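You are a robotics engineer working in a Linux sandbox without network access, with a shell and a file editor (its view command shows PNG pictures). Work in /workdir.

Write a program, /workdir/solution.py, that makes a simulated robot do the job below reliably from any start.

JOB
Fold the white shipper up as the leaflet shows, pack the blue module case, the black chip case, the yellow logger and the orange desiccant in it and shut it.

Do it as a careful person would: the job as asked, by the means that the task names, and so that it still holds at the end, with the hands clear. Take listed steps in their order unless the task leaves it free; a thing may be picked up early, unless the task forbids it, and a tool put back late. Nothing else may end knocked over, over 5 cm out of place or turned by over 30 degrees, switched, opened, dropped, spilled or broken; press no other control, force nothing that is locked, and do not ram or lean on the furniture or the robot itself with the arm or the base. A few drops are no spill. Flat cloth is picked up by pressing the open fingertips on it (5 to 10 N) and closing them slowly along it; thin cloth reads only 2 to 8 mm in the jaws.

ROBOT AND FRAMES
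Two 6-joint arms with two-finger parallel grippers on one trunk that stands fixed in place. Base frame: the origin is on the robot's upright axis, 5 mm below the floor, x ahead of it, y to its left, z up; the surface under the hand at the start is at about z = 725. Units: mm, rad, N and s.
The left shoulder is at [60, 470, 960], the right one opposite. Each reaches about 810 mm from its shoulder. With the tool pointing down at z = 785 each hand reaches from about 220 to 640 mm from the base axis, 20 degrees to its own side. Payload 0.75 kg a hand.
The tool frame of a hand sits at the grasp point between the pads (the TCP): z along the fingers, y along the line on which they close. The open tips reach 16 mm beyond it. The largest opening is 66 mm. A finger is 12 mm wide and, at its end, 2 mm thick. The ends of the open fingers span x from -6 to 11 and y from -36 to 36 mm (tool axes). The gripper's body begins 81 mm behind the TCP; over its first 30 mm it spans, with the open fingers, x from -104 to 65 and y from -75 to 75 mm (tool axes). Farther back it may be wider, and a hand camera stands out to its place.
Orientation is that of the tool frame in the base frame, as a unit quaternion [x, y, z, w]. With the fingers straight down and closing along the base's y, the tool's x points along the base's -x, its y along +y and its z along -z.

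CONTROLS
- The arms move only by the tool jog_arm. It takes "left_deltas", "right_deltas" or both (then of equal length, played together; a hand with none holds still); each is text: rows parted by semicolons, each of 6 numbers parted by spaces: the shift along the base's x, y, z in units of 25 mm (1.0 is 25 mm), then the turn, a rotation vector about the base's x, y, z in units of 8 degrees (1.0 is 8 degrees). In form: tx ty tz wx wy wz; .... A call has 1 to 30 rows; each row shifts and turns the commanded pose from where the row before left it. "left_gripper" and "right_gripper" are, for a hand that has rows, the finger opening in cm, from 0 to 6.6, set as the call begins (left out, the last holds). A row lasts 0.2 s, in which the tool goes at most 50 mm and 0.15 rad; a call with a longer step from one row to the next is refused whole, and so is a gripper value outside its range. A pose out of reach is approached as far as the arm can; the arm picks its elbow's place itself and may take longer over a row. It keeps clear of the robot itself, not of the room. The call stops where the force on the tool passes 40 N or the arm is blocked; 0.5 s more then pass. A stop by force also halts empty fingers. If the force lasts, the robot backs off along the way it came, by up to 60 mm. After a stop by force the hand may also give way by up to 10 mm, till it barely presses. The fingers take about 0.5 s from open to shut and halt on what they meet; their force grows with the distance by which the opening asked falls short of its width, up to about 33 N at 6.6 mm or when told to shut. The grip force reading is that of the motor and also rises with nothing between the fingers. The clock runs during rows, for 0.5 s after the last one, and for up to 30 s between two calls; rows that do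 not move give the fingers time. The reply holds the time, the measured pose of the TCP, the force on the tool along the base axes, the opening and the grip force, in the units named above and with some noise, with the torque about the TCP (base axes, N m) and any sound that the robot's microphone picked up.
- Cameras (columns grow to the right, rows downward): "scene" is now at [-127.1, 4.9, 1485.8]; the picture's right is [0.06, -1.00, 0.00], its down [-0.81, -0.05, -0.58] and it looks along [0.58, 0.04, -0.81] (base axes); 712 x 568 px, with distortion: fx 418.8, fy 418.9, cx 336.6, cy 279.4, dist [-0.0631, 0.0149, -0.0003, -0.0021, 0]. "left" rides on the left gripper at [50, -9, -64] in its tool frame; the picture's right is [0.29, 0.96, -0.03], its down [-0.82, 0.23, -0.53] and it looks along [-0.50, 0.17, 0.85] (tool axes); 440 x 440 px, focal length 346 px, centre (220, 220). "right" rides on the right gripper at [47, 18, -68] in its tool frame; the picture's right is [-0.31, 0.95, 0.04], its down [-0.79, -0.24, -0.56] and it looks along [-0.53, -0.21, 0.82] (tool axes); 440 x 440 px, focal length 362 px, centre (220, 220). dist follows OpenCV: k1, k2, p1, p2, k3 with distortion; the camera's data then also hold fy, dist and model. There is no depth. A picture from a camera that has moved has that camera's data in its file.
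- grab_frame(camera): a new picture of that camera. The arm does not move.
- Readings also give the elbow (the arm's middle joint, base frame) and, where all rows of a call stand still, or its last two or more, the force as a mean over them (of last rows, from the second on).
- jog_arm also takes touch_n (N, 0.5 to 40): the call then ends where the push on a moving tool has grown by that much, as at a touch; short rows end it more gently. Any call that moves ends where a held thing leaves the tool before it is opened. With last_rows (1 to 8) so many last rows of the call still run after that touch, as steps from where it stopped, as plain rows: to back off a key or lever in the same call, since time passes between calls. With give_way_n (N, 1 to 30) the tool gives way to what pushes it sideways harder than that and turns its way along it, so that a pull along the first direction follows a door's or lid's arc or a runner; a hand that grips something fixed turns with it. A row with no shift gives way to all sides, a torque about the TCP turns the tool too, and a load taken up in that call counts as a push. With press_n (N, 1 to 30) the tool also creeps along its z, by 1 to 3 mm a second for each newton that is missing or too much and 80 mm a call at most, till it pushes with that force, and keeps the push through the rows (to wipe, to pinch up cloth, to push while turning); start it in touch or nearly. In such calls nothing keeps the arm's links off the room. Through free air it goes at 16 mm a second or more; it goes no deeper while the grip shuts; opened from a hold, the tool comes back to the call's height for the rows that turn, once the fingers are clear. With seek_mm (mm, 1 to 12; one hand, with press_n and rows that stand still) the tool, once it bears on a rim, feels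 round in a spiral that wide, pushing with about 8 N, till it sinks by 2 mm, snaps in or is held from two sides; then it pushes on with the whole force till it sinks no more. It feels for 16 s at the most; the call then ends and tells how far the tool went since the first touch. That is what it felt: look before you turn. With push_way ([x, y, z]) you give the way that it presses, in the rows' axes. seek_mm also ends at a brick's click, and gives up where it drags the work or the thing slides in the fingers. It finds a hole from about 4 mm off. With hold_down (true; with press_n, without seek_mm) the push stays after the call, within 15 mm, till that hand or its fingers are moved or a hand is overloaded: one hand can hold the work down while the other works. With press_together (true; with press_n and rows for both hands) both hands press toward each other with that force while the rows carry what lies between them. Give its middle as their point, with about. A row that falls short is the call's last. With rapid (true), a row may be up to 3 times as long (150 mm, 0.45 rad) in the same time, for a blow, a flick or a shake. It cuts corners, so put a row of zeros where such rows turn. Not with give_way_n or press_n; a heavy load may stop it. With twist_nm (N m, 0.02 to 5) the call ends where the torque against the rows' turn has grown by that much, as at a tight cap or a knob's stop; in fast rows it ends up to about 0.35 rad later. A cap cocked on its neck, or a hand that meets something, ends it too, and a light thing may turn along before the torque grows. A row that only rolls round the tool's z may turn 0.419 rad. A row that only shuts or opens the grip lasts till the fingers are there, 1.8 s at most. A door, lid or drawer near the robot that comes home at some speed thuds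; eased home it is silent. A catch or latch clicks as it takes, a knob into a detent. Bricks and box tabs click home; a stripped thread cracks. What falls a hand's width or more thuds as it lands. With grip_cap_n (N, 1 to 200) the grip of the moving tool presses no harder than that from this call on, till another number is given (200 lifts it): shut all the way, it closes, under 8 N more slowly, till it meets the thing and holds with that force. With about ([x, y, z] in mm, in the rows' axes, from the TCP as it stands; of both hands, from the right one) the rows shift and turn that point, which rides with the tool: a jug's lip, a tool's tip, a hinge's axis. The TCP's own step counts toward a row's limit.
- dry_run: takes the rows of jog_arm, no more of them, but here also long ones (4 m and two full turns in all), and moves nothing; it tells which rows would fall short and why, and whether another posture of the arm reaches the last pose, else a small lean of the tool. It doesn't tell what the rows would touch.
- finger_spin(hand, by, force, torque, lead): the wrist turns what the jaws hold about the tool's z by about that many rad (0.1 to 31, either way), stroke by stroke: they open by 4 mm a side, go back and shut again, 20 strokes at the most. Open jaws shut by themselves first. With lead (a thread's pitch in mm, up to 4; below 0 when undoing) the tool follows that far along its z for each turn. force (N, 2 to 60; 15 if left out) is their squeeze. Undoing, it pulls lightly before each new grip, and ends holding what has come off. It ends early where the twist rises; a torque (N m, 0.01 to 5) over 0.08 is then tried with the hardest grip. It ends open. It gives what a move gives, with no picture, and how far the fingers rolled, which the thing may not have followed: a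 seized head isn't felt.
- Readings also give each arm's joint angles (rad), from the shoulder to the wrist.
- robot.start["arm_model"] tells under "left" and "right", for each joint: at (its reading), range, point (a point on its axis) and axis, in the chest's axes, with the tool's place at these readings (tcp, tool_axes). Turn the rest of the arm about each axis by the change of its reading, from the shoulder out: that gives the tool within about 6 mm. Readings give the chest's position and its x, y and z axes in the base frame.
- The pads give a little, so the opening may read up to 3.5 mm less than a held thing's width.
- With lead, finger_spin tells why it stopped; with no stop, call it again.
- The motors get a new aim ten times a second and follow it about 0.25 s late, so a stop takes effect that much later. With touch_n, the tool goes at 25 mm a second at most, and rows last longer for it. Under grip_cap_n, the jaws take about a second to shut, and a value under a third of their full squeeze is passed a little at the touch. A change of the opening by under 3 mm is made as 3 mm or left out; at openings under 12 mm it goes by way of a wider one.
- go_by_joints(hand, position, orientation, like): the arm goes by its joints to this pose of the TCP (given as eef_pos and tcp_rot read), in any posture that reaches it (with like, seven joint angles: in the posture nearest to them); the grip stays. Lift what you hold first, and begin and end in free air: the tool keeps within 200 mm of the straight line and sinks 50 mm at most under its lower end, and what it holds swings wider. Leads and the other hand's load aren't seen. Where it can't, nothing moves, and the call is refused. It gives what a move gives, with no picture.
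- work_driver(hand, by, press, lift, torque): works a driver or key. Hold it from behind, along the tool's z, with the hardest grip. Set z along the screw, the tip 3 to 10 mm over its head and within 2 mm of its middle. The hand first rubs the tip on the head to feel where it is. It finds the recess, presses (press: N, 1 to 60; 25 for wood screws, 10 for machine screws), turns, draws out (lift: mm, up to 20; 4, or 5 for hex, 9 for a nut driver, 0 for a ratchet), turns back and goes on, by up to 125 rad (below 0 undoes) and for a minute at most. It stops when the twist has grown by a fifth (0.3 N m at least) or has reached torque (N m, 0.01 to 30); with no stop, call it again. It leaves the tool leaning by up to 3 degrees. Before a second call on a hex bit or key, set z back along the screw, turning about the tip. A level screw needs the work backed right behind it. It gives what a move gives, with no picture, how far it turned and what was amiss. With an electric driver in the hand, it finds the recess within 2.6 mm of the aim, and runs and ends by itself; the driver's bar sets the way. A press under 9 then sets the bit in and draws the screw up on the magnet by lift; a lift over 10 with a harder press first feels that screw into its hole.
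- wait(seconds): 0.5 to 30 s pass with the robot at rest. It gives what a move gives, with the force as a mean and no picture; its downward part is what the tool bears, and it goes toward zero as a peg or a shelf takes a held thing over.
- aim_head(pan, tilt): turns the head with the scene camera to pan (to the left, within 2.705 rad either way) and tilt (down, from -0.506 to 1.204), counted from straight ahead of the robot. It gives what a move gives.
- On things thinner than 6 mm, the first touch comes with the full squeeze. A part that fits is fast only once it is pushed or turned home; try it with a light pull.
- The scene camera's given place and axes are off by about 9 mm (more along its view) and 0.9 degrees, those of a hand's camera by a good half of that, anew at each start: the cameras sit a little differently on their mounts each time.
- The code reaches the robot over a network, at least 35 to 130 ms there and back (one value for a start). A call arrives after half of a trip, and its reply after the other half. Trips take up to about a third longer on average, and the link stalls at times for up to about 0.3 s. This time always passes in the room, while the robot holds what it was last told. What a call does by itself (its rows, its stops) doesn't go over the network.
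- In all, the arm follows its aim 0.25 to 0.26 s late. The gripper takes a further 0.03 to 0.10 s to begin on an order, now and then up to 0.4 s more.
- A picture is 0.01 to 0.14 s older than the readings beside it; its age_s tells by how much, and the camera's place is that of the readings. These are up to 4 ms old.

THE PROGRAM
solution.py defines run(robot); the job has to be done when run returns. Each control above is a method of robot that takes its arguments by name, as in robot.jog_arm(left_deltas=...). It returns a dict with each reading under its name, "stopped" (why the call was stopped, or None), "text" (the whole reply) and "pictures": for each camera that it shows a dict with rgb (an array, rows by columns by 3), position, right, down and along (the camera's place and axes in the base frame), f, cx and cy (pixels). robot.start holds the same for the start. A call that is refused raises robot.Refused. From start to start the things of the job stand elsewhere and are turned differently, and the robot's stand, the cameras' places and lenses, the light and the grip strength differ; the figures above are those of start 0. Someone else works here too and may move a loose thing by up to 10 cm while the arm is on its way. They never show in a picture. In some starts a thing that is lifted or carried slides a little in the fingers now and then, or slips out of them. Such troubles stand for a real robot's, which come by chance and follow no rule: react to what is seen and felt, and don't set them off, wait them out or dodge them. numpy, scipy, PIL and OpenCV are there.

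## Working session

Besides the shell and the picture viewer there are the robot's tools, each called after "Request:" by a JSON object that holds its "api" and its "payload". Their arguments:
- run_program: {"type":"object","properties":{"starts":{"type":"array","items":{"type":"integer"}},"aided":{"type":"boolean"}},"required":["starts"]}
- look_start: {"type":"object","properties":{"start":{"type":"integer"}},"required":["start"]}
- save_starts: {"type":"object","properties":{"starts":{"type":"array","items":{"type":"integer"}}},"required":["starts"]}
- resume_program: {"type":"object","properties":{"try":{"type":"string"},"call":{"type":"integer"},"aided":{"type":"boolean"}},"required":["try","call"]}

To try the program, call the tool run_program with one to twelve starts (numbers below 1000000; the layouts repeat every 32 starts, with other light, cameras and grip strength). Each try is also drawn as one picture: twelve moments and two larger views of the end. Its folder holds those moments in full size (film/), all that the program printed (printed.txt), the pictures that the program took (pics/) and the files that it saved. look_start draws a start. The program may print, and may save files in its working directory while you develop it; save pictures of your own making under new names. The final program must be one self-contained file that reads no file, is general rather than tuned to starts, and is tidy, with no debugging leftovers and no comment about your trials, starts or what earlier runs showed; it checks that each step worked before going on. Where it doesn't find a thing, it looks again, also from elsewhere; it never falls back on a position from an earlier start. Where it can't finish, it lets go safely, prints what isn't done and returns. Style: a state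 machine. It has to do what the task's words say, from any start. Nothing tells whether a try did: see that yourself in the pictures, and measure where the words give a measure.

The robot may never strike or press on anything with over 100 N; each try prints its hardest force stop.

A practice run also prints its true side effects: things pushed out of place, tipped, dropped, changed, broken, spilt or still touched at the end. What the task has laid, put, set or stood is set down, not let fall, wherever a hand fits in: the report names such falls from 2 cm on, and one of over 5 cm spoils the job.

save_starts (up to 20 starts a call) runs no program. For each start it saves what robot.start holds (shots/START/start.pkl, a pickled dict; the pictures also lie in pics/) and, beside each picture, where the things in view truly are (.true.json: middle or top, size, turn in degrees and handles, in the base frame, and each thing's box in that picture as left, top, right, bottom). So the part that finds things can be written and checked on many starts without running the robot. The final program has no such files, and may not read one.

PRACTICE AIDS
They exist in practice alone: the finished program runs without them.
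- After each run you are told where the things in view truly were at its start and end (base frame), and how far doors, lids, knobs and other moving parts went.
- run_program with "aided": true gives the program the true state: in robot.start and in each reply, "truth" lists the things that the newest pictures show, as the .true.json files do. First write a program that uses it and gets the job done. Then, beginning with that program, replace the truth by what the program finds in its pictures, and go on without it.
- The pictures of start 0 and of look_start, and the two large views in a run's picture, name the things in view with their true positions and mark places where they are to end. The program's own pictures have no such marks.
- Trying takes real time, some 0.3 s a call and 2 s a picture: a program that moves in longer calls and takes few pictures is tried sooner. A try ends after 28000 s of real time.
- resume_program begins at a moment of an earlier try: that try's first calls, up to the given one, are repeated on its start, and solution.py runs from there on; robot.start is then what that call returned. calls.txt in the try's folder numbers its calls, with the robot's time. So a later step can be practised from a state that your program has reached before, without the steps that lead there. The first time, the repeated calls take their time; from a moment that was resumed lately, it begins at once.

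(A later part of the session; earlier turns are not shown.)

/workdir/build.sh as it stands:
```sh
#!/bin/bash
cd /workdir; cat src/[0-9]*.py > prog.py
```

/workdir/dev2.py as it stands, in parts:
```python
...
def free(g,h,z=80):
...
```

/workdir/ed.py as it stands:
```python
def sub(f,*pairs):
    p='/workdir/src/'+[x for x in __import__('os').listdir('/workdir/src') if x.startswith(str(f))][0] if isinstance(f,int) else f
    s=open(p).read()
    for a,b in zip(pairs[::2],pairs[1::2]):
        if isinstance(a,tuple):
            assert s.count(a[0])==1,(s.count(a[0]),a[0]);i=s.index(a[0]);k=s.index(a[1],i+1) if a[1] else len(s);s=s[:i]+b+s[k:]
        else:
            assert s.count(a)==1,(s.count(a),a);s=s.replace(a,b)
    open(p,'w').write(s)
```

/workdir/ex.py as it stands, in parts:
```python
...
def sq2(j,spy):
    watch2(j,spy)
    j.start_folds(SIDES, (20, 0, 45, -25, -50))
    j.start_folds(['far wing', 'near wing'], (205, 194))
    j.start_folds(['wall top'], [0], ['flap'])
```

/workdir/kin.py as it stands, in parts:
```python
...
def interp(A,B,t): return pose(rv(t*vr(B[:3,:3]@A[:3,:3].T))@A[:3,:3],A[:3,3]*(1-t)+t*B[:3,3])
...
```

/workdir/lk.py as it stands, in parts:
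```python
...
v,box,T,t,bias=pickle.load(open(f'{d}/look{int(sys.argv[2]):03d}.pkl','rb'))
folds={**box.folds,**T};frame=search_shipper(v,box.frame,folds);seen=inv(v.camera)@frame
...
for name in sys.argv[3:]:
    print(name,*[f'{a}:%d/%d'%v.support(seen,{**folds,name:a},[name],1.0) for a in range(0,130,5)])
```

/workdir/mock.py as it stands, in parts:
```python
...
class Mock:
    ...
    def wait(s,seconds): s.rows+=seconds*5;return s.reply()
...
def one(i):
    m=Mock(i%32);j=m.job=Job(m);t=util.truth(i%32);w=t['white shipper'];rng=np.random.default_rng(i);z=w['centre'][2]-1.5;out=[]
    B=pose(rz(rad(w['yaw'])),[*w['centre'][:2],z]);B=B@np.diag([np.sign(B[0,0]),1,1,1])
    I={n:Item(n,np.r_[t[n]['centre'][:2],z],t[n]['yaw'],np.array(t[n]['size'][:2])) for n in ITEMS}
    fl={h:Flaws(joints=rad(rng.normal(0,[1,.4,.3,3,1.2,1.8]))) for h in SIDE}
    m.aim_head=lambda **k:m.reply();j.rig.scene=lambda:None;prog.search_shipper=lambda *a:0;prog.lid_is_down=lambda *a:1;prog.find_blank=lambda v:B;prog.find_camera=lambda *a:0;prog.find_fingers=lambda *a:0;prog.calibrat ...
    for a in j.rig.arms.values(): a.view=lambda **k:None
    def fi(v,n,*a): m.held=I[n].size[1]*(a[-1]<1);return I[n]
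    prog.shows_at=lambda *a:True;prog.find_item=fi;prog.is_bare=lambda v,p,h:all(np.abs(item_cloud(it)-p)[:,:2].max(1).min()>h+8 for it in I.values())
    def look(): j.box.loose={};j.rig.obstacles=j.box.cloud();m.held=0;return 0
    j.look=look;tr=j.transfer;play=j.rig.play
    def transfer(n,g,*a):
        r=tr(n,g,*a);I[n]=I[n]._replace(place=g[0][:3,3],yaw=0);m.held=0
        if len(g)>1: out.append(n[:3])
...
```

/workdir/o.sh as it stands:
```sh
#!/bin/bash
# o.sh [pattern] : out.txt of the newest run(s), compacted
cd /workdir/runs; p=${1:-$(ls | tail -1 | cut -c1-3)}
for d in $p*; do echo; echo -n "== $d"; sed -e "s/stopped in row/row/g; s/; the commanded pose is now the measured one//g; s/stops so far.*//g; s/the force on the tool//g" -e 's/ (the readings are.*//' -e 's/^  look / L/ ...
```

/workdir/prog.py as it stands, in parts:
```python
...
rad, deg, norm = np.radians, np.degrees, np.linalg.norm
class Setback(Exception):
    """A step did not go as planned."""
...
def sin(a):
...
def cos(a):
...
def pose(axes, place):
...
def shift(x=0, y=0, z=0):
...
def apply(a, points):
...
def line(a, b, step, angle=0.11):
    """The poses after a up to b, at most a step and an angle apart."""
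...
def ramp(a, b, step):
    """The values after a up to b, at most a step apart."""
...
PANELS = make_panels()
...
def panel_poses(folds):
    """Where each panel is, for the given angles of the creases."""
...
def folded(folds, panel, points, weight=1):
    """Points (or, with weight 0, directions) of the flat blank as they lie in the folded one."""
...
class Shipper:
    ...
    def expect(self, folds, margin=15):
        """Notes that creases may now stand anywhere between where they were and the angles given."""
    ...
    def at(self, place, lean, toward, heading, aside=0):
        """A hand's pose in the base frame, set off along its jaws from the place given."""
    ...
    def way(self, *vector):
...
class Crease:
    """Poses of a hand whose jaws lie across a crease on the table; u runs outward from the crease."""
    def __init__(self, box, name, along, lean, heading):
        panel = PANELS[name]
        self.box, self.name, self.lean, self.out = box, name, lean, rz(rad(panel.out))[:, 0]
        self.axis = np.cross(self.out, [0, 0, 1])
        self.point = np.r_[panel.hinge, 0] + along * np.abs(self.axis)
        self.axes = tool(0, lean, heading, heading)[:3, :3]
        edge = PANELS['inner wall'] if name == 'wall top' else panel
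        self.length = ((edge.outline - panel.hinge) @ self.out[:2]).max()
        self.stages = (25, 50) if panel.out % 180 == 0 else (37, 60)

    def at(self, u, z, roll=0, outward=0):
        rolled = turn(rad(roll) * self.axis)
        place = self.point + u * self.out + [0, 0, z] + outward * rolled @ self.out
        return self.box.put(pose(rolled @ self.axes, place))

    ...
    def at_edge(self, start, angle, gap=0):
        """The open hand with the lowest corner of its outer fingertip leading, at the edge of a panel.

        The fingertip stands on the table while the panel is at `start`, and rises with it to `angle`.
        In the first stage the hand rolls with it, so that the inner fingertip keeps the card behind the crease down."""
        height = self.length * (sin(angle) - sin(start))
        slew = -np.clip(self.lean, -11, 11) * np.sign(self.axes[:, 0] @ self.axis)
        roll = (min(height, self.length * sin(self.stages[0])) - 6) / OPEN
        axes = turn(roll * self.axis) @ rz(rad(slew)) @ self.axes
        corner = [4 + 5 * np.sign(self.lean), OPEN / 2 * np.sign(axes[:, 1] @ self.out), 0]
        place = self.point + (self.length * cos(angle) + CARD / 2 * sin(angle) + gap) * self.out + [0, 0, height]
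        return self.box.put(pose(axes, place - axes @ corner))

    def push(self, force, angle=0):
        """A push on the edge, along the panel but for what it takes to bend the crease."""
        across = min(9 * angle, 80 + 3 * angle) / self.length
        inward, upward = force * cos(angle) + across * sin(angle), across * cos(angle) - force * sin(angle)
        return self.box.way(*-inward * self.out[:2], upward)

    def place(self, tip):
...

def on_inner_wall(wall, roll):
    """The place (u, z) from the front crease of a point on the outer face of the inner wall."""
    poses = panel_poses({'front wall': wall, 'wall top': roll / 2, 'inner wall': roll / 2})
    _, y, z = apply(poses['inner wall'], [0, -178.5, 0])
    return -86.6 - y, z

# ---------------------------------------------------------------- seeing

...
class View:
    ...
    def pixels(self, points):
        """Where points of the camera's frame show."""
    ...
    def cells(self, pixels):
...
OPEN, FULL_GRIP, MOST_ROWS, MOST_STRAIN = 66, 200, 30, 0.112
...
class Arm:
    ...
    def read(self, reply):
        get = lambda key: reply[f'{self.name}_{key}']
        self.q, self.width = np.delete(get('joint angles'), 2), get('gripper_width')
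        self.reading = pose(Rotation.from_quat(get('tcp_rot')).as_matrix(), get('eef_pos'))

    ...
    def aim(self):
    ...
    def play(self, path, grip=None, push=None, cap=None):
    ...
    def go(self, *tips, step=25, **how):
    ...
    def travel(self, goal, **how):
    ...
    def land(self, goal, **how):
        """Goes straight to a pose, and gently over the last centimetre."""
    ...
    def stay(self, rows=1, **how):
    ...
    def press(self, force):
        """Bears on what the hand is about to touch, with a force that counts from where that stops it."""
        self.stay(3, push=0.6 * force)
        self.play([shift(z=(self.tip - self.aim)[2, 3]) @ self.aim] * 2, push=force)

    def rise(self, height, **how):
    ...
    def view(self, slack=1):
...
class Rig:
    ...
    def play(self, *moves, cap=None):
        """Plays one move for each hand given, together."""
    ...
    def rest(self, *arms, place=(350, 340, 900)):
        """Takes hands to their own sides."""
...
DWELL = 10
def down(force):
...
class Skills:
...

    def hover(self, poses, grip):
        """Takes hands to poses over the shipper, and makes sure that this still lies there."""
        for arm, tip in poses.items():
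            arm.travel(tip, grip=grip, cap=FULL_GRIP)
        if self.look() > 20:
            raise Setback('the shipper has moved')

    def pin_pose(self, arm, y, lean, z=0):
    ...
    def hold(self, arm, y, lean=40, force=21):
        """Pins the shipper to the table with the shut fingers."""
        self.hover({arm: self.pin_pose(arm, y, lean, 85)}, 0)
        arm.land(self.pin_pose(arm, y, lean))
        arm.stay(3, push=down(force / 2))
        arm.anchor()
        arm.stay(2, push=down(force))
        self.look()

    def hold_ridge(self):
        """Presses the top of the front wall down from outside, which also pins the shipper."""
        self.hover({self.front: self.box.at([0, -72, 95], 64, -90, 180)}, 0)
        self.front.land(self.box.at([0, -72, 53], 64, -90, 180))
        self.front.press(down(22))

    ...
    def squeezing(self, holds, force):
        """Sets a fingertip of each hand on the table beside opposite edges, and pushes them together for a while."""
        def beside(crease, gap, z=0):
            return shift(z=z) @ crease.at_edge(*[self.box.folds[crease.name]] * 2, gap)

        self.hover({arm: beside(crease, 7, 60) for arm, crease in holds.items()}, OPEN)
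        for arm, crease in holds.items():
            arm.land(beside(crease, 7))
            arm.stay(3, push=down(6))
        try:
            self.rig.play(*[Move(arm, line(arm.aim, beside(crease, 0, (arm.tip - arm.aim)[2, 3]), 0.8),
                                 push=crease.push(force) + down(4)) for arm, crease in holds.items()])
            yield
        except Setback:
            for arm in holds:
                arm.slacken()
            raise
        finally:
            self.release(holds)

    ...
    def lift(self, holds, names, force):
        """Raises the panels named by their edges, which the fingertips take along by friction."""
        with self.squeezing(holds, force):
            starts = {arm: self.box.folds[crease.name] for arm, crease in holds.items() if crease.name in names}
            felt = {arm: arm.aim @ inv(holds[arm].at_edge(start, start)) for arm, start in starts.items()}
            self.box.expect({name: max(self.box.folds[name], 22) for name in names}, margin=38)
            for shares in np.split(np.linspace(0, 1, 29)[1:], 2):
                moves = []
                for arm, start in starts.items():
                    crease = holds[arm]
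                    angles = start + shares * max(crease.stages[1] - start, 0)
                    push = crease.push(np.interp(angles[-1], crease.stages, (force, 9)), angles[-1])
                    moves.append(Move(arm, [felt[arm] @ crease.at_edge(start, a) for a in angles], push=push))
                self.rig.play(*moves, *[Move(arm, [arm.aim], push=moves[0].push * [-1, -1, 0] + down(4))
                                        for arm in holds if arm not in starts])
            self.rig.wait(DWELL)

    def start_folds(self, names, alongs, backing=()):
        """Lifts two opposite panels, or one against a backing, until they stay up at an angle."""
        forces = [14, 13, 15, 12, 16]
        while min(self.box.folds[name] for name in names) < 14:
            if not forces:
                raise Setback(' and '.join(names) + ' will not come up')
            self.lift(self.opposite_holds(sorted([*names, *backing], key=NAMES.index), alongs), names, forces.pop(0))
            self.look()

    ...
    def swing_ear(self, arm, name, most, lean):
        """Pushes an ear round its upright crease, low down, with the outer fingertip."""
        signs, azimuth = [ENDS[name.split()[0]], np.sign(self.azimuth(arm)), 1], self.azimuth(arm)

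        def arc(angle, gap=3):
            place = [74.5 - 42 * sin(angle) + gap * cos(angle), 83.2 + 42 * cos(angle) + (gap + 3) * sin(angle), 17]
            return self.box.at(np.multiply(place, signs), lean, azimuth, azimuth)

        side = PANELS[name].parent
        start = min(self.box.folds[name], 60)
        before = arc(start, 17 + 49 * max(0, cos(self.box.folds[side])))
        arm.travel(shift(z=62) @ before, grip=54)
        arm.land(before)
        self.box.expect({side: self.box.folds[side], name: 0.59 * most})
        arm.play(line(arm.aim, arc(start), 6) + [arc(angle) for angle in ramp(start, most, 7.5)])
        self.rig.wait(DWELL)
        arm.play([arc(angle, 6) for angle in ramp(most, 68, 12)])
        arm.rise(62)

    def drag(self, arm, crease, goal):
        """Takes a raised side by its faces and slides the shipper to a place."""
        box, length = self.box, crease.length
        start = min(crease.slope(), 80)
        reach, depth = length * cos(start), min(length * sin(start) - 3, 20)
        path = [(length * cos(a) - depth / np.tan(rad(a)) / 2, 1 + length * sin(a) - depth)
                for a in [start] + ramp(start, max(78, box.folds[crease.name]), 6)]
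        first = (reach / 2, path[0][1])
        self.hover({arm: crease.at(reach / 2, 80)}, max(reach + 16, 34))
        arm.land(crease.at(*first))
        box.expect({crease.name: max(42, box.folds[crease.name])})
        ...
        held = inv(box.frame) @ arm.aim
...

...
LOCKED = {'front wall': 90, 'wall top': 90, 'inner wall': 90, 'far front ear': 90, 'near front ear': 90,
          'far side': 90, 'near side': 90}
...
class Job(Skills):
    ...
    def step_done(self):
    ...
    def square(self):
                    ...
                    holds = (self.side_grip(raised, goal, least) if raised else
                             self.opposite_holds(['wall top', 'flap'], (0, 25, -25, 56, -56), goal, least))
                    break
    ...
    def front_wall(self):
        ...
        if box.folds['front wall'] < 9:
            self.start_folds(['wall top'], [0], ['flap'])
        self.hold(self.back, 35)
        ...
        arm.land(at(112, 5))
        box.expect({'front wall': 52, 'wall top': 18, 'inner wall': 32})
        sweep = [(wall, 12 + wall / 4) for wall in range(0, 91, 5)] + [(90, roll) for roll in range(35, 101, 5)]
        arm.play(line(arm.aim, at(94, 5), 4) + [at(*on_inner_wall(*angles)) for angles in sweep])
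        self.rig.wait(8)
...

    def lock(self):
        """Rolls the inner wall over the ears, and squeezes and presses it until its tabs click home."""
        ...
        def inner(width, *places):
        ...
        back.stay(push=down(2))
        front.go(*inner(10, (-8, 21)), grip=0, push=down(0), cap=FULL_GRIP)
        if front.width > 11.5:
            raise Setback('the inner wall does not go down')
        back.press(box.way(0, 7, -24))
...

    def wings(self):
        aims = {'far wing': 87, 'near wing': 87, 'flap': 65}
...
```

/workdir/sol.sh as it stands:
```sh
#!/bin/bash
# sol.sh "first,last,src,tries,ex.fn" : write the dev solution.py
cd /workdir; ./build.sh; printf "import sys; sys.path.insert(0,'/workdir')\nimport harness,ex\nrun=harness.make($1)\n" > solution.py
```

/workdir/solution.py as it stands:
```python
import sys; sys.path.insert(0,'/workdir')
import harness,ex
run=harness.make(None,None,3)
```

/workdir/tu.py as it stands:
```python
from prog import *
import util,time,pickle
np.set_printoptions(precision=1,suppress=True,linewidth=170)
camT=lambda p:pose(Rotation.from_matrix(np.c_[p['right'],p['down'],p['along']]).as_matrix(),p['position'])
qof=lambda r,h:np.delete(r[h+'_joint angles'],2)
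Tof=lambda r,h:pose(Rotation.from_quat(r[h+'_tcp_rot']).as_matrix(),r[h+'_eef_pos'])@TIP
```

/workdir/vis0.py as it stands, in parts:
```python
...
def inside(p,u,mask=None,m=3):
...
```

View /workdir/v/b.png

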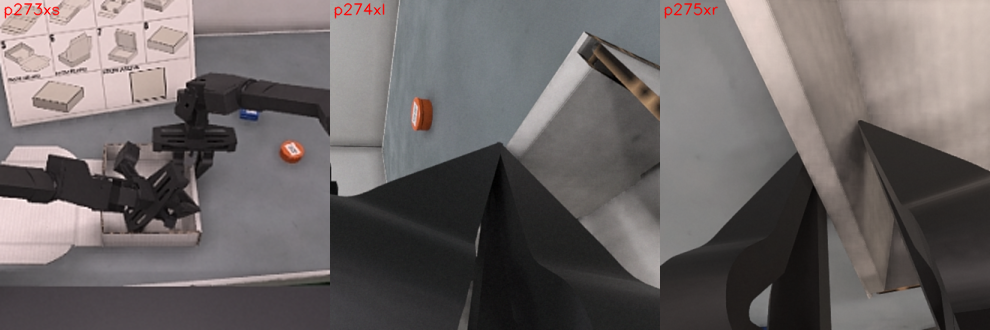

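```bash
cd /workdir && export OMP_NUM_THREADS=1 OPENBLAS_NUM_THREADS=1 && python3 - <<'E'
from ed import sub
sub(2,("        edge = PANELS['inner wall'] if name","    def at(self, u, z"),
"""        self.length = ((panel.outline - panel.hinge) @ self.out[:2]).max()
        self.stages = (37 if panel.out % 180 else 25, 50)
        self.jaws = 43 if name == 'inner wall' else OPEN

""",
"self.stages[0])) - 6) / OPEN","self.stages[0])) - 6) / self.jaws",
"OPEN / 2 * np.sign(axes[:, 1]","self.jaws / 2 * np.sign(axes[:, 1]",
'''"""A push on the edge, along the panel but for what it takes to bend the crease."""''',
'''"""A push on the edge, along the panel but for what it takes to bend the crease.

        Where the inner fingertip stands on the crease it also bears down, so that the next crease stays flat."""''',
"        return self.box.way(*-inward * self.out[:2], upward)",
"        return self.box.way(*-inward * self.out[:2], -9 if angle and self.jaws < self.length else upward)",
("def on_inner_wall(",None),'''def on_inner_wall(wall, roll):
    """The place (u, z) from the front crease of a point on the outer face of the inner wall."""
    poses = panel_poses({'front wall': wall, 'wall top': 0.3 * roll, 'inner wall': 0.7 * roll})
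    _, y, z = apply(poses['inner wall'], [0, -171, 0])
    return -86.6 - y, z

''')
sub(6,("    def hover(","        if self.look() > 20"),'''    def hover(self, *aims):
        """Takes hands to poses over the shipper, and makes sure that this still lies there."""
        for arm, tip, grip in aims:
            arm.travel(tip, grip=grip, cap=FULL_GRIP)
''',
"self.hover({arm: self.pin_pose(arm, y, lean, 85)}, 0)","self.hover((arm, self.pin_pose(arm, y, lean, 85), 0))",
"self.hover({self.front: self.box.at([0, -72, 95], 64, -90, 180)}, 0)","self.hover((self.front, self.box.at([0, -72, 95], 64, -90, 180), 0))",
"self.hover({arm: beside(crease, 7, 60) for arm, crease in holds.items()}, OPEN)","self.hover(*[(arm, beside(crease, 7, 60), crease.jaws) for arm, crease in holds.items()])",
"self.hover({arm: crease.at(reach / 2, 80)}, max(reach + 16, 34))","self.hover((arm, crease.at(reach / 2, 80), max(reach + 16, 34)))",
"np.split(np.linspace(0, 1, 29)[1:], 2)","np.split(np.linspace(0, 1, 29)[1:], [4, 16])",
"start = min(self.box.folds[name], 60)","start = min(self.box.folds[name], 60) if self.box.folds[name] > 30 else -45")
sub(7,"['wall top', 'flap']","['inner wall', 'flap']","self.start_folds(['wall top'], [0], ['flap'])","self.start_folds(['inner wall'], [0], ['flap'])",
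"{'front wall': 52, 'wall top': 18, 'inner wall': 32}","{'front wall': 52, 'wall top': 14, 'inner wall': 38}",
"[(wall, 12 + wall / 4) for wall in range(0, 91, 5)] + [(90, roll) for roll in range(35, 101, 5)]","ramp((0, 0), (0, 25), 12) + ramp((0, 25), (90, 45), 5) + ramp((90, 45), (90, 100), 5)",
"line(arm.aim, at(94, 5), 4)","line(arm.aim, at(88, 5), 4)",
"""        front.go(*inner(10, (-8, 21)), grip=0, push=down(0), cap=FULL_GRIP)
        if front.width > 11.5:
            raise""","""        for z in (21, 15, 10, 16):
            front.go(*inner(10, (-8, z)), grip=0, push=down(0), cap=FULL_GRIP)
            if front.width < 11.5:
                break
            self.rig.wait(DWELL / 2)
        else:
            raise""")
sub('ex.py',"['wall top']","['inner wall']")
E
./build.sh; python3 mock.py | cut -c1-150 | grep -v "^[0-9]* 419,-*57\( [a-z]*\)*$" | head -8; sed -i 's/range(0,130,5)/range(-60,111,10)/' lk.py; ./lk.py 111_start4 266 "far back ear";  ./lk.py 110 192 "far back ear" "far front ear"
```

```text
loose {'far side': (84, 82.4), 'far back ear': (89, -40.4), 'near side': (87, 80.4), 'near back ear': (89, 89.0)}
far back ear -60:8/23 -50:9/23 -40:22/22 -30:3/21 -20:1/20 -10:0/15 0:1/13 10:0/11 20:0/10 30:0/9 40:0/13 50:1/14 60:0/14 70:0/13 80:2/14 90:3/14 100:5/14 110:1/14
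loose {'far side': (82, 83.0), 'far back ear': (89, -41.2), 'near side': (86, 80.5), 'near back ear': (89, 87.6)}
far back ear -60:4/23 -50:8/23 -40:23/23 -30:2/22 -20:1/20 -10:0/15 0:0/13 10:0/11 20:0/10 30:0/9 40:0/13 50:0/14 60:0/14 70:0/14 80:0/14 90:11/14 100:4/14 110:2/14
far front ear -60:0/0 -50:0/0 -40:0/0 -30:0/0 -20:0/0 -10:0/0 0:0/0 10:0/0 20:0/0 30:0/0 40:0/0 50:0/0 60:0/0 70:0/0 80:0/0 90:0/0 100:0/0 110:0/0
```

```bash
cd /workdir && export OMP_NUM_THREADS=1 OPENBLAS_NUM_THREADS=1 && python3 - <<'E'
from ed import sub
sub(3,"    def from_above(self",'''    def hides(self, frame, folds, name):
        """Whether the robot covers most of a panel."""
        border = folded(folds, *(column[RIM[0] == NAMES.index(name)] for column in RIM[:2]))
        return self.free[self.cells(self.pixels(apply(inv(self.camera) @ frame, border)))].mean() < 0.5

    def from_above(self''')
sub(6,"        box.frame, box.folds, box.loose = frame, folds, {}\n","        box.frame, box.folds = frame, folds\n        box.loose = {name: limits for name, limits in box.loose.items() if view.hides(frame, folds, name)}\n")
E
./sol.sh "'111_start17/183','wings',1,None,('scene','lift','front_wall','lock','front wall','wall top','inner wall')"
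```

```text
(no output)
```

Request:
{"api": "resume_program", "payload": {"try": "111_start17", "call": 183, "aided": true}}

```text
start 17: the program ran to its end; ended at 706 s after 135 calls; force stops 1, the hardest at 40 N; side effects: none; picture: runs/112_start17/film.png
truly, at the start (base frame, mm): white shipper middle [423.0, -8.0, 712.0], turned -3.0 degrees; blue module case middle [681.0, -298.0, 720.0], turned -11.0 degrees; white shipper inside top [424.0, -6.0, 714.0], turned -3.0 degrees; black chip case middle [409.0, 381.0, 720.0], turned 117.0 degrees; yellow logger middle [619.0, 363.0, 721.0], turned -29.0 degrees; orange desiccant middle [530.0, -361.0, 721.0], turned 20.0 degrees; white shipper lid middle [435.0, 209.0, 712.0], turned to 0.0 degrees (shut 90.0, open 0.0); white shipper left lid wing middle [320.0, 219.0, 712.0], turned to 0.0 degrees (shut 90.0, open 0.0); white shipper back wall middle [429.0, 104.0, 712.0], turned to -0.0 degrees (shut 90.0, open 0.0); white shipper left back ear middle [304.0, 110.0, 712.0], turned to 0.0 degrees (shut 90.0, open 0.0); white shipper lid flap middle [441.0, 311.0, 712.0], turned to 0.0 degrees (shut 90.0, open 0.0); white shipper left front ear middle [292.0, -113.0, 712.0], turned to -0.0 degrees (shut 90.0, open 0.0); white shipper right lid wing middle [551.0, 206.0, 712.0], turned to 0.0 degrees (shut 90.0, open 0.0); white shipper front wall middle [417.0, -119.0, 712.0], turned to -0.0 degrees (shut 90.0, open 0.0); white shipper wall top middle [416.0, -146.0, 712.0], turned to -0.0 degrees (shut 90.0, open 0.0); white shipper inner wall middle [414.0, -174.0, 712.0], turned to -0.0 degrees (shut 90.0, open 0.0)
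truly, at the end (base frame, mm): white shipper middle [428.0, -67.0, 713.0], turned 3.0 degrees; blue module case middle [681.0, -298.0, 720.0], turned -11.0 degrees; black chip case middle [423.0, 489.0, 720.0], turned 150.0 degrees; yellow logger middle [619.0, 363.0, 721.0], turned -29.0 degrees; orange desiccant middle [530.0, -361.0, 721.0], turned 20.0 degrees; white shipper front wall middle [432.0, -154.0, 737.0], turned to 89.4 degrees (shut 90.0, open 0.0); white shipper inner wall middle [432.0, -147.0, 738.0], turned to 96.3 degrees (shut 90.0, open 0.0); white shipper left front ear middle [360.0, -154.0, 738.0], turned to 89.6 degrees (shut 90.0, open 0.0); white shipper wall top middle [432.0, -150.0, 762.0], turned to 82.8 degrees (shut 90.0, open 0.0); white shipper left side middle [326.0, -72.0, 737.0], turned to 88.9 degrees (shut 90.0, open 0.0); white shipper right side middle [530.0, -62.0, 737.0], turned to 88.9 degrees (shut 90.0, open 0.0); white shipper left back ear middle [350.0, 15.0, 737.0], turned to 85.4 degrees (shut 90.0, open 0.0); white shipper back wall middle [423.0, 44.0, 713.0], turned to -0.0 degrees (shut 90.0, open 0.0); white shipper lid middle [418.0, 150.0, 712.0], turned to 0.0 degrees (shut 90.0, open 0.0); white shipper left lid wing middle [302.0, 148.0, 713.0], turned to 0.5 degrees (shut 90.0, open 0.0); white shipper right lid wing middle [534.0, 159.0, 713.0], turned to 0.0 degrees (shut 90.0, open 0.0)
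truly, parts that move: white shipper lid turns from 90 (shut) to 0 (open) degrees: 0 at the start, 0 to 3.5 on the way, 0 at the end; white shipper left lid wing turns from 90 (shut) to 0 (open) degrees: 0 at the start, 0 to 0.5 on the way, 0.5 at the end; white shipper back wall turns from 90 (shut) to 0 (open) degrees: -0 at the start, -0 to 0.7 on the way, -0 at the end; white shipper left back ear turns from 90 (shut) to 0 (open) degrees: 0 at the start, -42.2 to 144.1 on the way, 85.4 at the end; white shipper lid flap turns from 90 (shut) to 0 (open) degrees: 0 at the start, 0 to 0 on the way, 0 at the end; white shipper left front ear turns from 90 (shut) to 0 (open) degrees: -0 at the start, -42.2 to 141.2 on the way, 89.6 at the end; white shipper right lid wing turns from 90 (shut) to 0 (open) degrees: 0 at the start, 0 to 0 on the way, 0 at the end; white shipper front wall turns from 90 (shut) to 0 (open) degrees: -0 at the start, -0.9 to 91.4 on the way, 89.4 at the end
```

```bash
cd /workdir && ./o.sh | sed 's/  pk//g' | cut -c1-700
```

```text
== 112_start17
183 front_wall: | 192 0 -0 -0 | 194 -0 0 2 | 196 -0 11 14 | 198 1 13 21 | L203 iw=7/7 ffe=95/78 | 212 0 -0 7 | 214 -0 -0 9 | 216 -0 8 20 | 218 -0 11 29 | L223 iw=14/13 ffe=95/78 | 232 -0 -0 13 | 234 -0 0 14 | 236 -0 6 25 | 238 -0 10 33 | L243 iw=14/16 ffe=95/78 | 251 0 0 16 | 253 0 0 16 | 255 91 12 31 | 257 91 24 61 | 260 52 11 35 | 263 52 11 35 | L264 fw=51/52 wt=13/11 iw=32/35 ffe=95/79
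264 lock: | 266 52 11 35 | 268 52 11 35 | 270 91 22 62 | 274 91 23 62 | 276 91 23 62 | 279 91 27 58 | 281 91 28 84 | 283 91 28 92 | 285 91 28 99 | 287 90 28 104 |  !! 289 [row 1 right hand: the held thing left the tool] | 290 90 52 117 | 294 90 62 109 | 296 90 69 112 | 299 90 69 112 | 301 91 73 107 | 303 90 75 106 | 305 90 78 102 | 307 90 79 101 |  !! 308 [heard: click, click] | 309 91 80 100 | 311 91 80 100 | 313 90 81 99 |  !! 315 [row 4 right hand:  passed its limit at 40 N |  SETBACK 315 row 4 right hand:  passed its limit at 40 N
```

```bash
cd /workdir && ./lg.py 112 275 315 | cut -c1-80
```

```text
275 l land -56 -95 57 off -3 -3 4 w 0.0 F -2 6 6
277 l press -56 -95 57 off -2 -2 -1 w 0.0 F -2 1 18
278 l press -56 -95 56 off -1 -2 1 w 0.0 F -4 2 35
280 r lock 38 -83 36 off 3 1 9 w 55.8 F 3 1 18
282 r lock 38 -79 28 off 3 4 12 w 38.1 F -5 -4 18
284 r lock 38 -81 22 off 3 8 15 w 31.3 F 5 6 22
286 r lock 38 -83 19 off 3 10 15 w 29.2 F 4 5 20
289 l lock -56 -95 56 off -1 -1 -2 w 0.0 F 1 0 0
293 l lock -56 -95 56 off -1 -1 -3 w 0.0 F -2 6 5
293 r lock 38 -83 19 off -7 0 -9 w 16.0 F -4 -1 2
295 r lock 38 -85 21 off -6 0 -8 w 8.2 F 7 7 -10
297 l press -56 -95 56 off 2 -1 -2 w 0.0 F -2 1 18
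298 l press -56 -95 55 off 2 -1 -1 w 0.0 F -4 2 29
300 r lock 38 -85 13 off -4 1 -4 w 10.9 F -15 -11 17
302 r lock 38 -83 14 off -5 0 -6 w 8.8 F 9 6 1
304 r lock 38 -85 12 off -4 1 -5 w 12.2 F -13 -11 11
306 r lock 38 -83 14 off -5 1 -8 w 8.8 F 13 11 -4
308 r lock 38 -86 12 off -5 0 -8 w 13.6 F -14 -11 11
310 r lock 38 -86 12 off -5 1 -8 w 13.9 F -1 -1 2
312 r lock 38 -86 12 off -3 -7 -4 w 38.8 F -3 -4 8
315 r rise 38 -86 82 off -6 -6 -69 w 39.8 F 3 2 1
```

```bash
cd /workdir && d=runs/112_start17; ./mont.py b 3 330 $(ls $d/p31*xs.png):280,160,500,380 $d/p31*xl.png $d/p31*xr.png; ./lg.py 112 308 315 x | cut -c60-140
```

```text
6  10 -17 -24   9  31] [ 1  1 -1 -1  1  1]
25 -11 -23   0  31] [ 1  1 -1 -1  1  1]
-22 -11  -1 -23  24] [ 1  1 -1 -1  1  1]
-162  -23    1   92  -11] [ 1 -1 -1 -1  1 -1]
```

View /workdir/v/b.png

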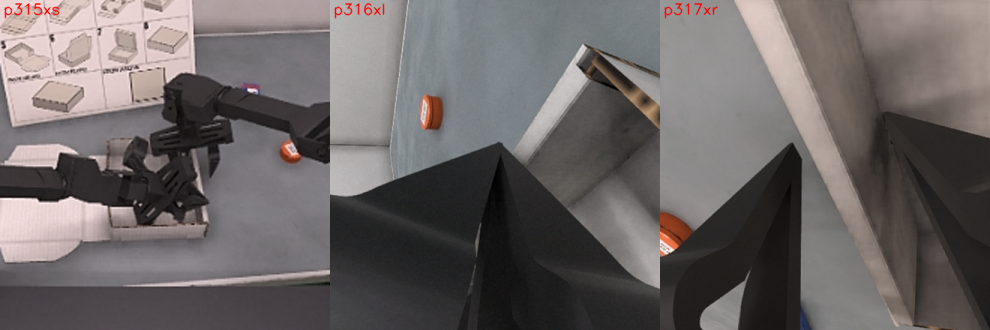

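```bash
cd /workdir && export OMP_NUM_THREADS=1 OPENBLAS_NUM_THREADS=1 && python3 - <<'E'
from ed import sub
sub(4,"        self.play([shift(z=(self.tip - self.aim)[2, 3]) @ self.aim] * 2, push=force)\n",
"""        stopped = shift(z=(self.tip - self.aim)[2, 3]) @ self.aim
        for share in (0.7, 0.85, 1):
            self.play([stopped] * 2, push=share * force)
            if self.load > 28:
                return
""",
"        self.reading = pose(Rotation","        self.load = norm(get('ft_force'))\n        self.reading = pose(Rotation")
sub(6,"def start_folds(self, names, alongs, backing=()):","def start_folds(self, names, alongs, backing=(), least=14):",
"for name in names) < 14:","for name in names) < least:")
sub(2,"-9 if angle and self.jaws < self.length else upward)","np.interp(angle, self.stages, (-9, -5)) if bearing else upward)",
"        return self.box.way(*-inward","        bearing = angle and self.jaws < self.length\n        return self.box.way(*-inward")
sub(7,"[0], ['flap'])\n        self.hold","[0], ['flap'], least=9)\n        self.hold",
("    def lock(self):","    def wings("),'''    def astride(self, width, *places):
        """The front hand across the front wall, with its inner fingertip at each of the places (u, z)."""
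        return [Crease(self.box, 'front wall', 38, -7, 180).at(u, z, 0, width / 2 + 1) for u, z in places]

    def press_ridge(self, force):
        """Presses the top of the front wall down with the back hand, from inside."""
        def ridge(y, z):
            return self.box.at([-56, y, z], 60, 104, 194)

        if self.back.aim[2, 3] < self.box.floor + 30:
            self.back.rise(80)
            self.back.go(ridge(-10, 110), ridge(-95, 82))
            self.back.land(ridge(-95, 57))
        self.back.press(self.box.way(0, 7, -force))

    def roll_over(self):
        """Stands the front wall up, rolls the inner wall over the ears and squeezes the two together."""
        box, front = self.box, self.front
        if not self.back.push.any():
            self.hold(self.back, 42)
        rolled = box.folds['wall top'] + box.folds['inner wall'] > 75
        front.travel(*self.astride(OPEN, (-21 if rolled else 45, 125)), grip=OPEN if rolled else 56)
        box.expect(LOCKED)
        if rolled:
            front.go(*self.astride(OPEN, (-21, 41), (-62, 41)), step=7)
            front.go(*self.astride(50, (-46, 31)), step=3, grip=50, push=down(5), cap=14)
        else:
            front.go(*self.astride(56, (50, 72)))
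            front.go(*self.astride(56, (30, 72), (10, 80), (-12, 78), (-32, 66), (-37, 56)), step=5)
            self.press_ridge(14)
            front.go(*self.astride(56, (-37, 45), (-33, 36)), step=3, push=down(5))
        for width, u, z in ((38, -28, 28), (26, -20, 22), (16, -13, 19)):
            front.go(*self.astride(width, (u, z)), step=6, grip=width, cap=14)
        self.rig.wait(DWELL)
        self.back.stay(push=down(2))
        for z in (21, 16, 13, 18):
            front.go(*self.astride(10, (-8, z)), grip=0, push=down(0), cap=FULL_GRIP)
            if front.width < 11.5:
                return
            self.rig.wait(DWELL / 2)
        raise Setback('the inner wall does not go down')

    def rock_home(self):
        """Rocks the jaws on the rolled wall, which works the inner wall down until its tabs click."""
        front, crease = self.front, Crease(self.box, 'front wall', 38, -7, 180)
        self.press_ridge(24)
        depth = 50 - max(crease.place(front.tip)[1], 19)
        for roll in (10, 0, 12) + (0, 14) * 5:
            if self.rig.clicks < 2:
                width = (10 + depth * sin(max(0, roll - 5))) / cos(roll)
                front.go(crease.at(-8.5, 50 - (depth + 10 * sin(roll)) / cos(roll), roll, width / 2),
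                         push=down(12), cap=FULL_GRIP if roll else 12)
        front.stay(push=down(0))
        front.stay(grip=24, cap=FULL_GRIP)
        front.go(crease.at(-3.5, 26), grip=40)
        self.rig.wait(DWELL)
        front.rise(60)
        self.rig.rest(front)
        self.rig.rest()

    def lock(self):
        if self.rig.clicks < 2:
            self.roll_over()
            self.rock_home()
        if self.rig.clicks < 2:
            raise Setback('the tabs did not click home')
        self.box.folds.update(LOCKED)
        self.box.loose = {}
        return self.step_done()

''')
sub('mock.py',";j.rig.clicks=2",";rh=j.rock_home;j.rock_home=lambda:(rh(),setattr(j.rig,'clicks',2));ro=j.roll_over;j.roll_over=lambda:(i%2 and (j.rig.rest(),j.box.folds.update({'wall top':55,'inner wall':49})),ro())")
E
./build.sh; python3 mock.py | cut -c1-150 | grep -v "^[0-9]* 419,-*57\( [a-z]*\)*$" | head -6; ./sol.sh "'111_start17/293','wings',1,None,('scene','roll_over','rock_home','front wall','wall top','inner wall')"
```

```text
0 ^^^^^^^^^^^^^^^^^^^
  File "/workdir/prog.py", line 958, in call
    arm.read(reply)
    ~~~~~~~~^^^^^^^
  File "/workdir/prog.py", line 784, in read
    self.load = norm(get('ft_force'))
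```

Request:
{"api": "resume_program", "payload": {"try": "111_start17", "call": 293, "aided": true}}

```text
start 17: the program ran to its end; ended at 755 s after 36 calls; force stops 0; side effects: shipper is still touched; shipper front is still touched; shipper inner is still touched; picture: runs/113_start17/film.png
truly, at the start (base frame, mm): white shipper middle [423.0, -8.0, 712.0], turned -3.0 degrees; blue module case middle [681.0, -298.0, 720.0], turned -11.0 degrees; white shipper inside top [424.0, -6.0, 714.0], turned -3.0 degrees; black chip case middle [409.0, 381.0, 720.0], turned 117.0 degrees; yellow logger middle [619.0, 363.0, 721.0], turned -29.0 degrees; orange desiccant middle [530.0, -361.0, 721.0], turned 20.0 degrees; white shipper lid middle [435.0, 209.0, 712.0], turned to 0.0 degrees (shut 90.0, open 0.0); white shipper left lid wing middle [320.0, 219.0, 712.0], turned to 0.0 degrees (shut 90.0, open 0.0); white shipper back wall middle [429.0, 104.0, 712.0], turned to -0.0 degrees (shut 90.0, open 0.0); white shipper left back ear middle [304.0, 110.0, 712.0], turned to 0.0 degrees (shut 90.0, open 0.0); white shipper lid flap middle [441.0, 311.0, 712.0], turned to 0.0 degrees (shut 90.0, open 0.0); white shipper left front ear middle [292.0, -113.0, 712.0], turned to -0.0 degrees (shut 90.0, open 0.0); white shipper right lid wing middle [551.0, 206.0, 712.0], turned to 0.0 degrees (shut 90.0, open 0.0); white shipper front wall middle [417.0, -119.0, 712.0], turned to -0.0 degrees (shut 90.0, open 0.0); white shipper wall top middle [416.0, -146.0, 712.0], turned to -0.0 degrees (shut 90.0, open 0.0); white shipper inner wall middle [414.0, -174.0, 712.0], turned to -0.0 degrees (shut 90.0, open 0.0)
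truly, at the end (base frame, mm): white shipper middle [415.0, -69.0, 713.0], turned -1.0 degrees; blue module case middle [681.0, -298.0, 720.0], turned -11.0 degrees; white shipper inside top [415.0, -68.0, 714.0], turned -1.0 degrees; black chip case middle [423.0, 489.0, 720.0], turned 150.0 degrees; yellow logger middle [619.0, 363.0, 721.0], turned -29.0 degrees; orange desiccant middle [530.0, -361.0, 721.0], turned 20.0 degrees; white shipper inner wall middle [414.0, -140.0, 754.0], turned to 113.6 degrees (shut 90.0, open 0.0); white shipper front wall middle [414.0, -158.0, 738.0], turned to 83.9 degrees (shut 90.0, open 0.0); white shipper back wall middle [416.0, 42.0, 713.0], turned to -0.0 degrees (shut 90.0, open 0.0); white shipper wall top middle [414.0, -160.0, 765.0], turned to 20.3 degrees (shut 90.0, open 0.0); white shipper right back ear middle [490.0, 15.0, 738.0], turned to 87.1 degrees (shut 90.0, open 0.0); white shipper left back ear middle [342.0, 17.0, 737.0], turned to 85.4 degrees (shut 90.0, open 0.0); white shipper right side middle [517.0, -70.0, 738.0], turned to 89.4 degrees (shut 90.0, open 0.0); white shipper left front ear middle [341.0, -152.0, 738.0], turned to 89.2 degrees (shut 90.0, open 0.0); white shipper left side middle [313.0, -68.0, 738.0], turned to 89.4 degrees (shut 90.0, open 0.0); white shipper lid middle [418.0, 148.0, 713.0], turned to 0.1 degrees (shut 90.0, open 0.0)
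truly, parts that move: white shipper lid turns from 90 (shut) to 0 (open) degrees: 0 at the start, 0 to 0.1 on the way, 0.1 at the end; white shipper left lid wing turns from 90 (shut) to 0 (open) degrees: 0 at the start, 0 to 0 on the way, 0 at the end; white shipper back wall turns from 90 (shut) to 0 (open) degrees: -0 at the start, -0.4 to 0.9 on the way, -0 at the end; white shipper left back ear turns from 90 (shut) to 0 (open) degrees: 0 at the start, 0 to 85.7 on the way, 85.4 at the end; white shipper lid flap turns from 90 (shut) to 0 (open) degrees: 0 at the start, 0 to 0 on the way, -0 at the end; white shipper left front ear turns from 90 (shut) to 0 (open) degrees: -0 at the start, -0 to 96.1 on the way, 89.2 at the end; white shipper right lid wing turns from 90 (shut) to 0 (open) degrees: 0 at the start, 0 to 0 on the way, 0 at the end; white shipper front wall turns from 90 (shut) to 0 (open) degrees: -0 at the start, -0 to 90.8 on the way, 83.9 at the end
```

```bash
cd /workdir && ./o.sh | sed 's/  pk//g' | cut -c1-700
```

```text
== 113_start17
293 lock: | 301 52 - 45 | 303 81 55 45 | 305 84 47 64 | 307 84 47 65 | 309 84 44 73 | 311 84 44 76 | 314 83 52 78 | 316 83 32 99 | 319 83 25 108 | 322 84 21 112 | 325 84 20 113 |  SETBACK 326 the inner wall does not go down [lock, 1654, roll_over, 1632]
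```

```bash
cd /workdir && ls && wc -l src/*.py && cat sol.sh && grep -n "def reply" -A25 mock.py
```

```text
__pycache__
build.sh
c1.py
c2.py
c3.py
c4.py
c5.py
dev0.py
dev1.py
dev2.py
dry.py
e1.py
ed.py
ei.py
ev.py
ev_0.4_0.txt
ev_0.4_1.txt
ev_0_0.txt
ev_0_1.txt
ex.py
ex_old9.py
fk.py
fm.py
fr.py
geo.py
good_prog.py
harness.py
hk.py
kin.py
last.sh
lf.py
lg.py
lk.py
lp.py
lq.py
mock.py
mont.py
o.sh
o1.py
o2.py
oo.py
pics
pk.py
prog.py
runs
shots
sol.sh
sol_d.py
solution.py
src
src_pinch
src_pinlift
start0
t.py
t1.py
t2.py
t3.py
t4.py
t5.py
t6.py
t7.py
t8.py
t9.py
tu.py
util.py
v
vis0.py
vw.py
  182 src/1_kin.py
  235 src/2_model.py
  326 src/3_vision.py
  292 src/4_motion.py
   72 src/5_plan.py
  280 src/6_skills.py
  401 src/7_job.py
 1788 total
#!/bin/bash
# sol.sh "first,last,src,tries,ex.fn" : write the dev solution.py
cd /workdir; ./build.sh; printf "import sys; sys.path.insert(0,'/workdir')\nimport harness,ex\nrun=harness.make($1)\n" > solution.py
12:    def reply(s):
13-        r=dict(text='',stopped=None)
14-        for h,a in s.job.rig.arms.items(): r.update({h+'_joint angles':np.insert(a.target,2,0),h+'_gripper_width':s.w[h],h+'_eef_pos':s.T[h][:3,3],h+'_tcp_rot':Rotation.from_matrix(s.T[h][:3,:3]).as_quat()})
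15-        return r
16-    def go_by_joints(s,**k): return s.reply()
17-    def wait(s,seconds): s.rows+=seconds*5;return s.reply()
18-    def jog_arm(s,**k):
19-        for h in SIDE:
20-            if h+'_gripper' in k: s.w[h]=max(k[h+'_gripper']*10,s.held if k.get('grip_cap_n')==20 else 0)
21-            if h+'_deltas' in k:
22-                R=np.array([r.split() for r in k[h+'_deltas'].split(';')],float);s.note('row',min(1-norm(R[:,:3],axis=1).max()/2,1-rad(norm(R[:,3:],axis=1).max()*8)/.15))
23-        s.rows+=len(R)+3;return s.reply()
24-def one(i):
25-    m=Mock(i%32);j=m.job=Job(m);t=util.truth(i%32);w=t['white shipper'];rng=np.random.default_rng(i);z=w['centre'][2]-1.5;out=[]
26-    B=pose(rz(rad(w['yaw'])),[*w['centre'][:2],z]);B=B@np.diag([np.sign(B[0,0]),1,1,1])
27-    I={n:Item(n,np.r_[t[n]['centre'][:2],z],t[n]['yaw'],np.array(t[n]['size'][:2])) for n in ITEMS}
28-    fl={h:Flaws(joints=rad(rng.normal(0,[1,.4,.3,3,1.2,1.8]))) for h in SIDE}
29-    m.aim_head=lambda **k:m.reply();j.rig.scene=lambda:None;prog.search_shipper=lambda *a:0;prog.lid_is_down=lambda *a:1;prog.find_blank=lambda v:B;prog.find_camera=lambda *a:0;prog.find_fingers=lambda *a:0;prog.calibrate=lambda *a:(fl,np.eye(4),B,25);rh=j.rock_home;j.rock_home=lambda:(rh(),setattr(j.rig,'clicks',2));ro=j.roll_over;j.roll_over=lambda:(i%2 and (j.rig.rest(),j.box.folds.update({'wall top':55,'inner wall':49})),ro())
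30-    for a in j.rig.arms.values(): a.view=lambda **k:None
31-    def fi(v,n,*a): m.held=I[n].size[1]*(a[-1]<1);return I[n]
32-    prog.shows_at=lambda *a:True;prog.find_item=fi;prog.is_bare=lambda v,p,h:all(np.abs(item_cloud(it)-p)[:,:2].max(1).min()>h+8 for it in I.values())
33-    def look(): j.box.loose={};j.rig.obstacles=j.box.cloud();m.held=0;return 0
34-    j.look=look;tr=j.transfer;play=j.rig.play
35-    def transfer(n,g,*a):
36-        r=tr(n,g,*a);I[n]=I[n]._replace(place=g[0][:3,3],yaw=0);m.held=0
37-        if len(g)>1: out.append(n[:3])
```

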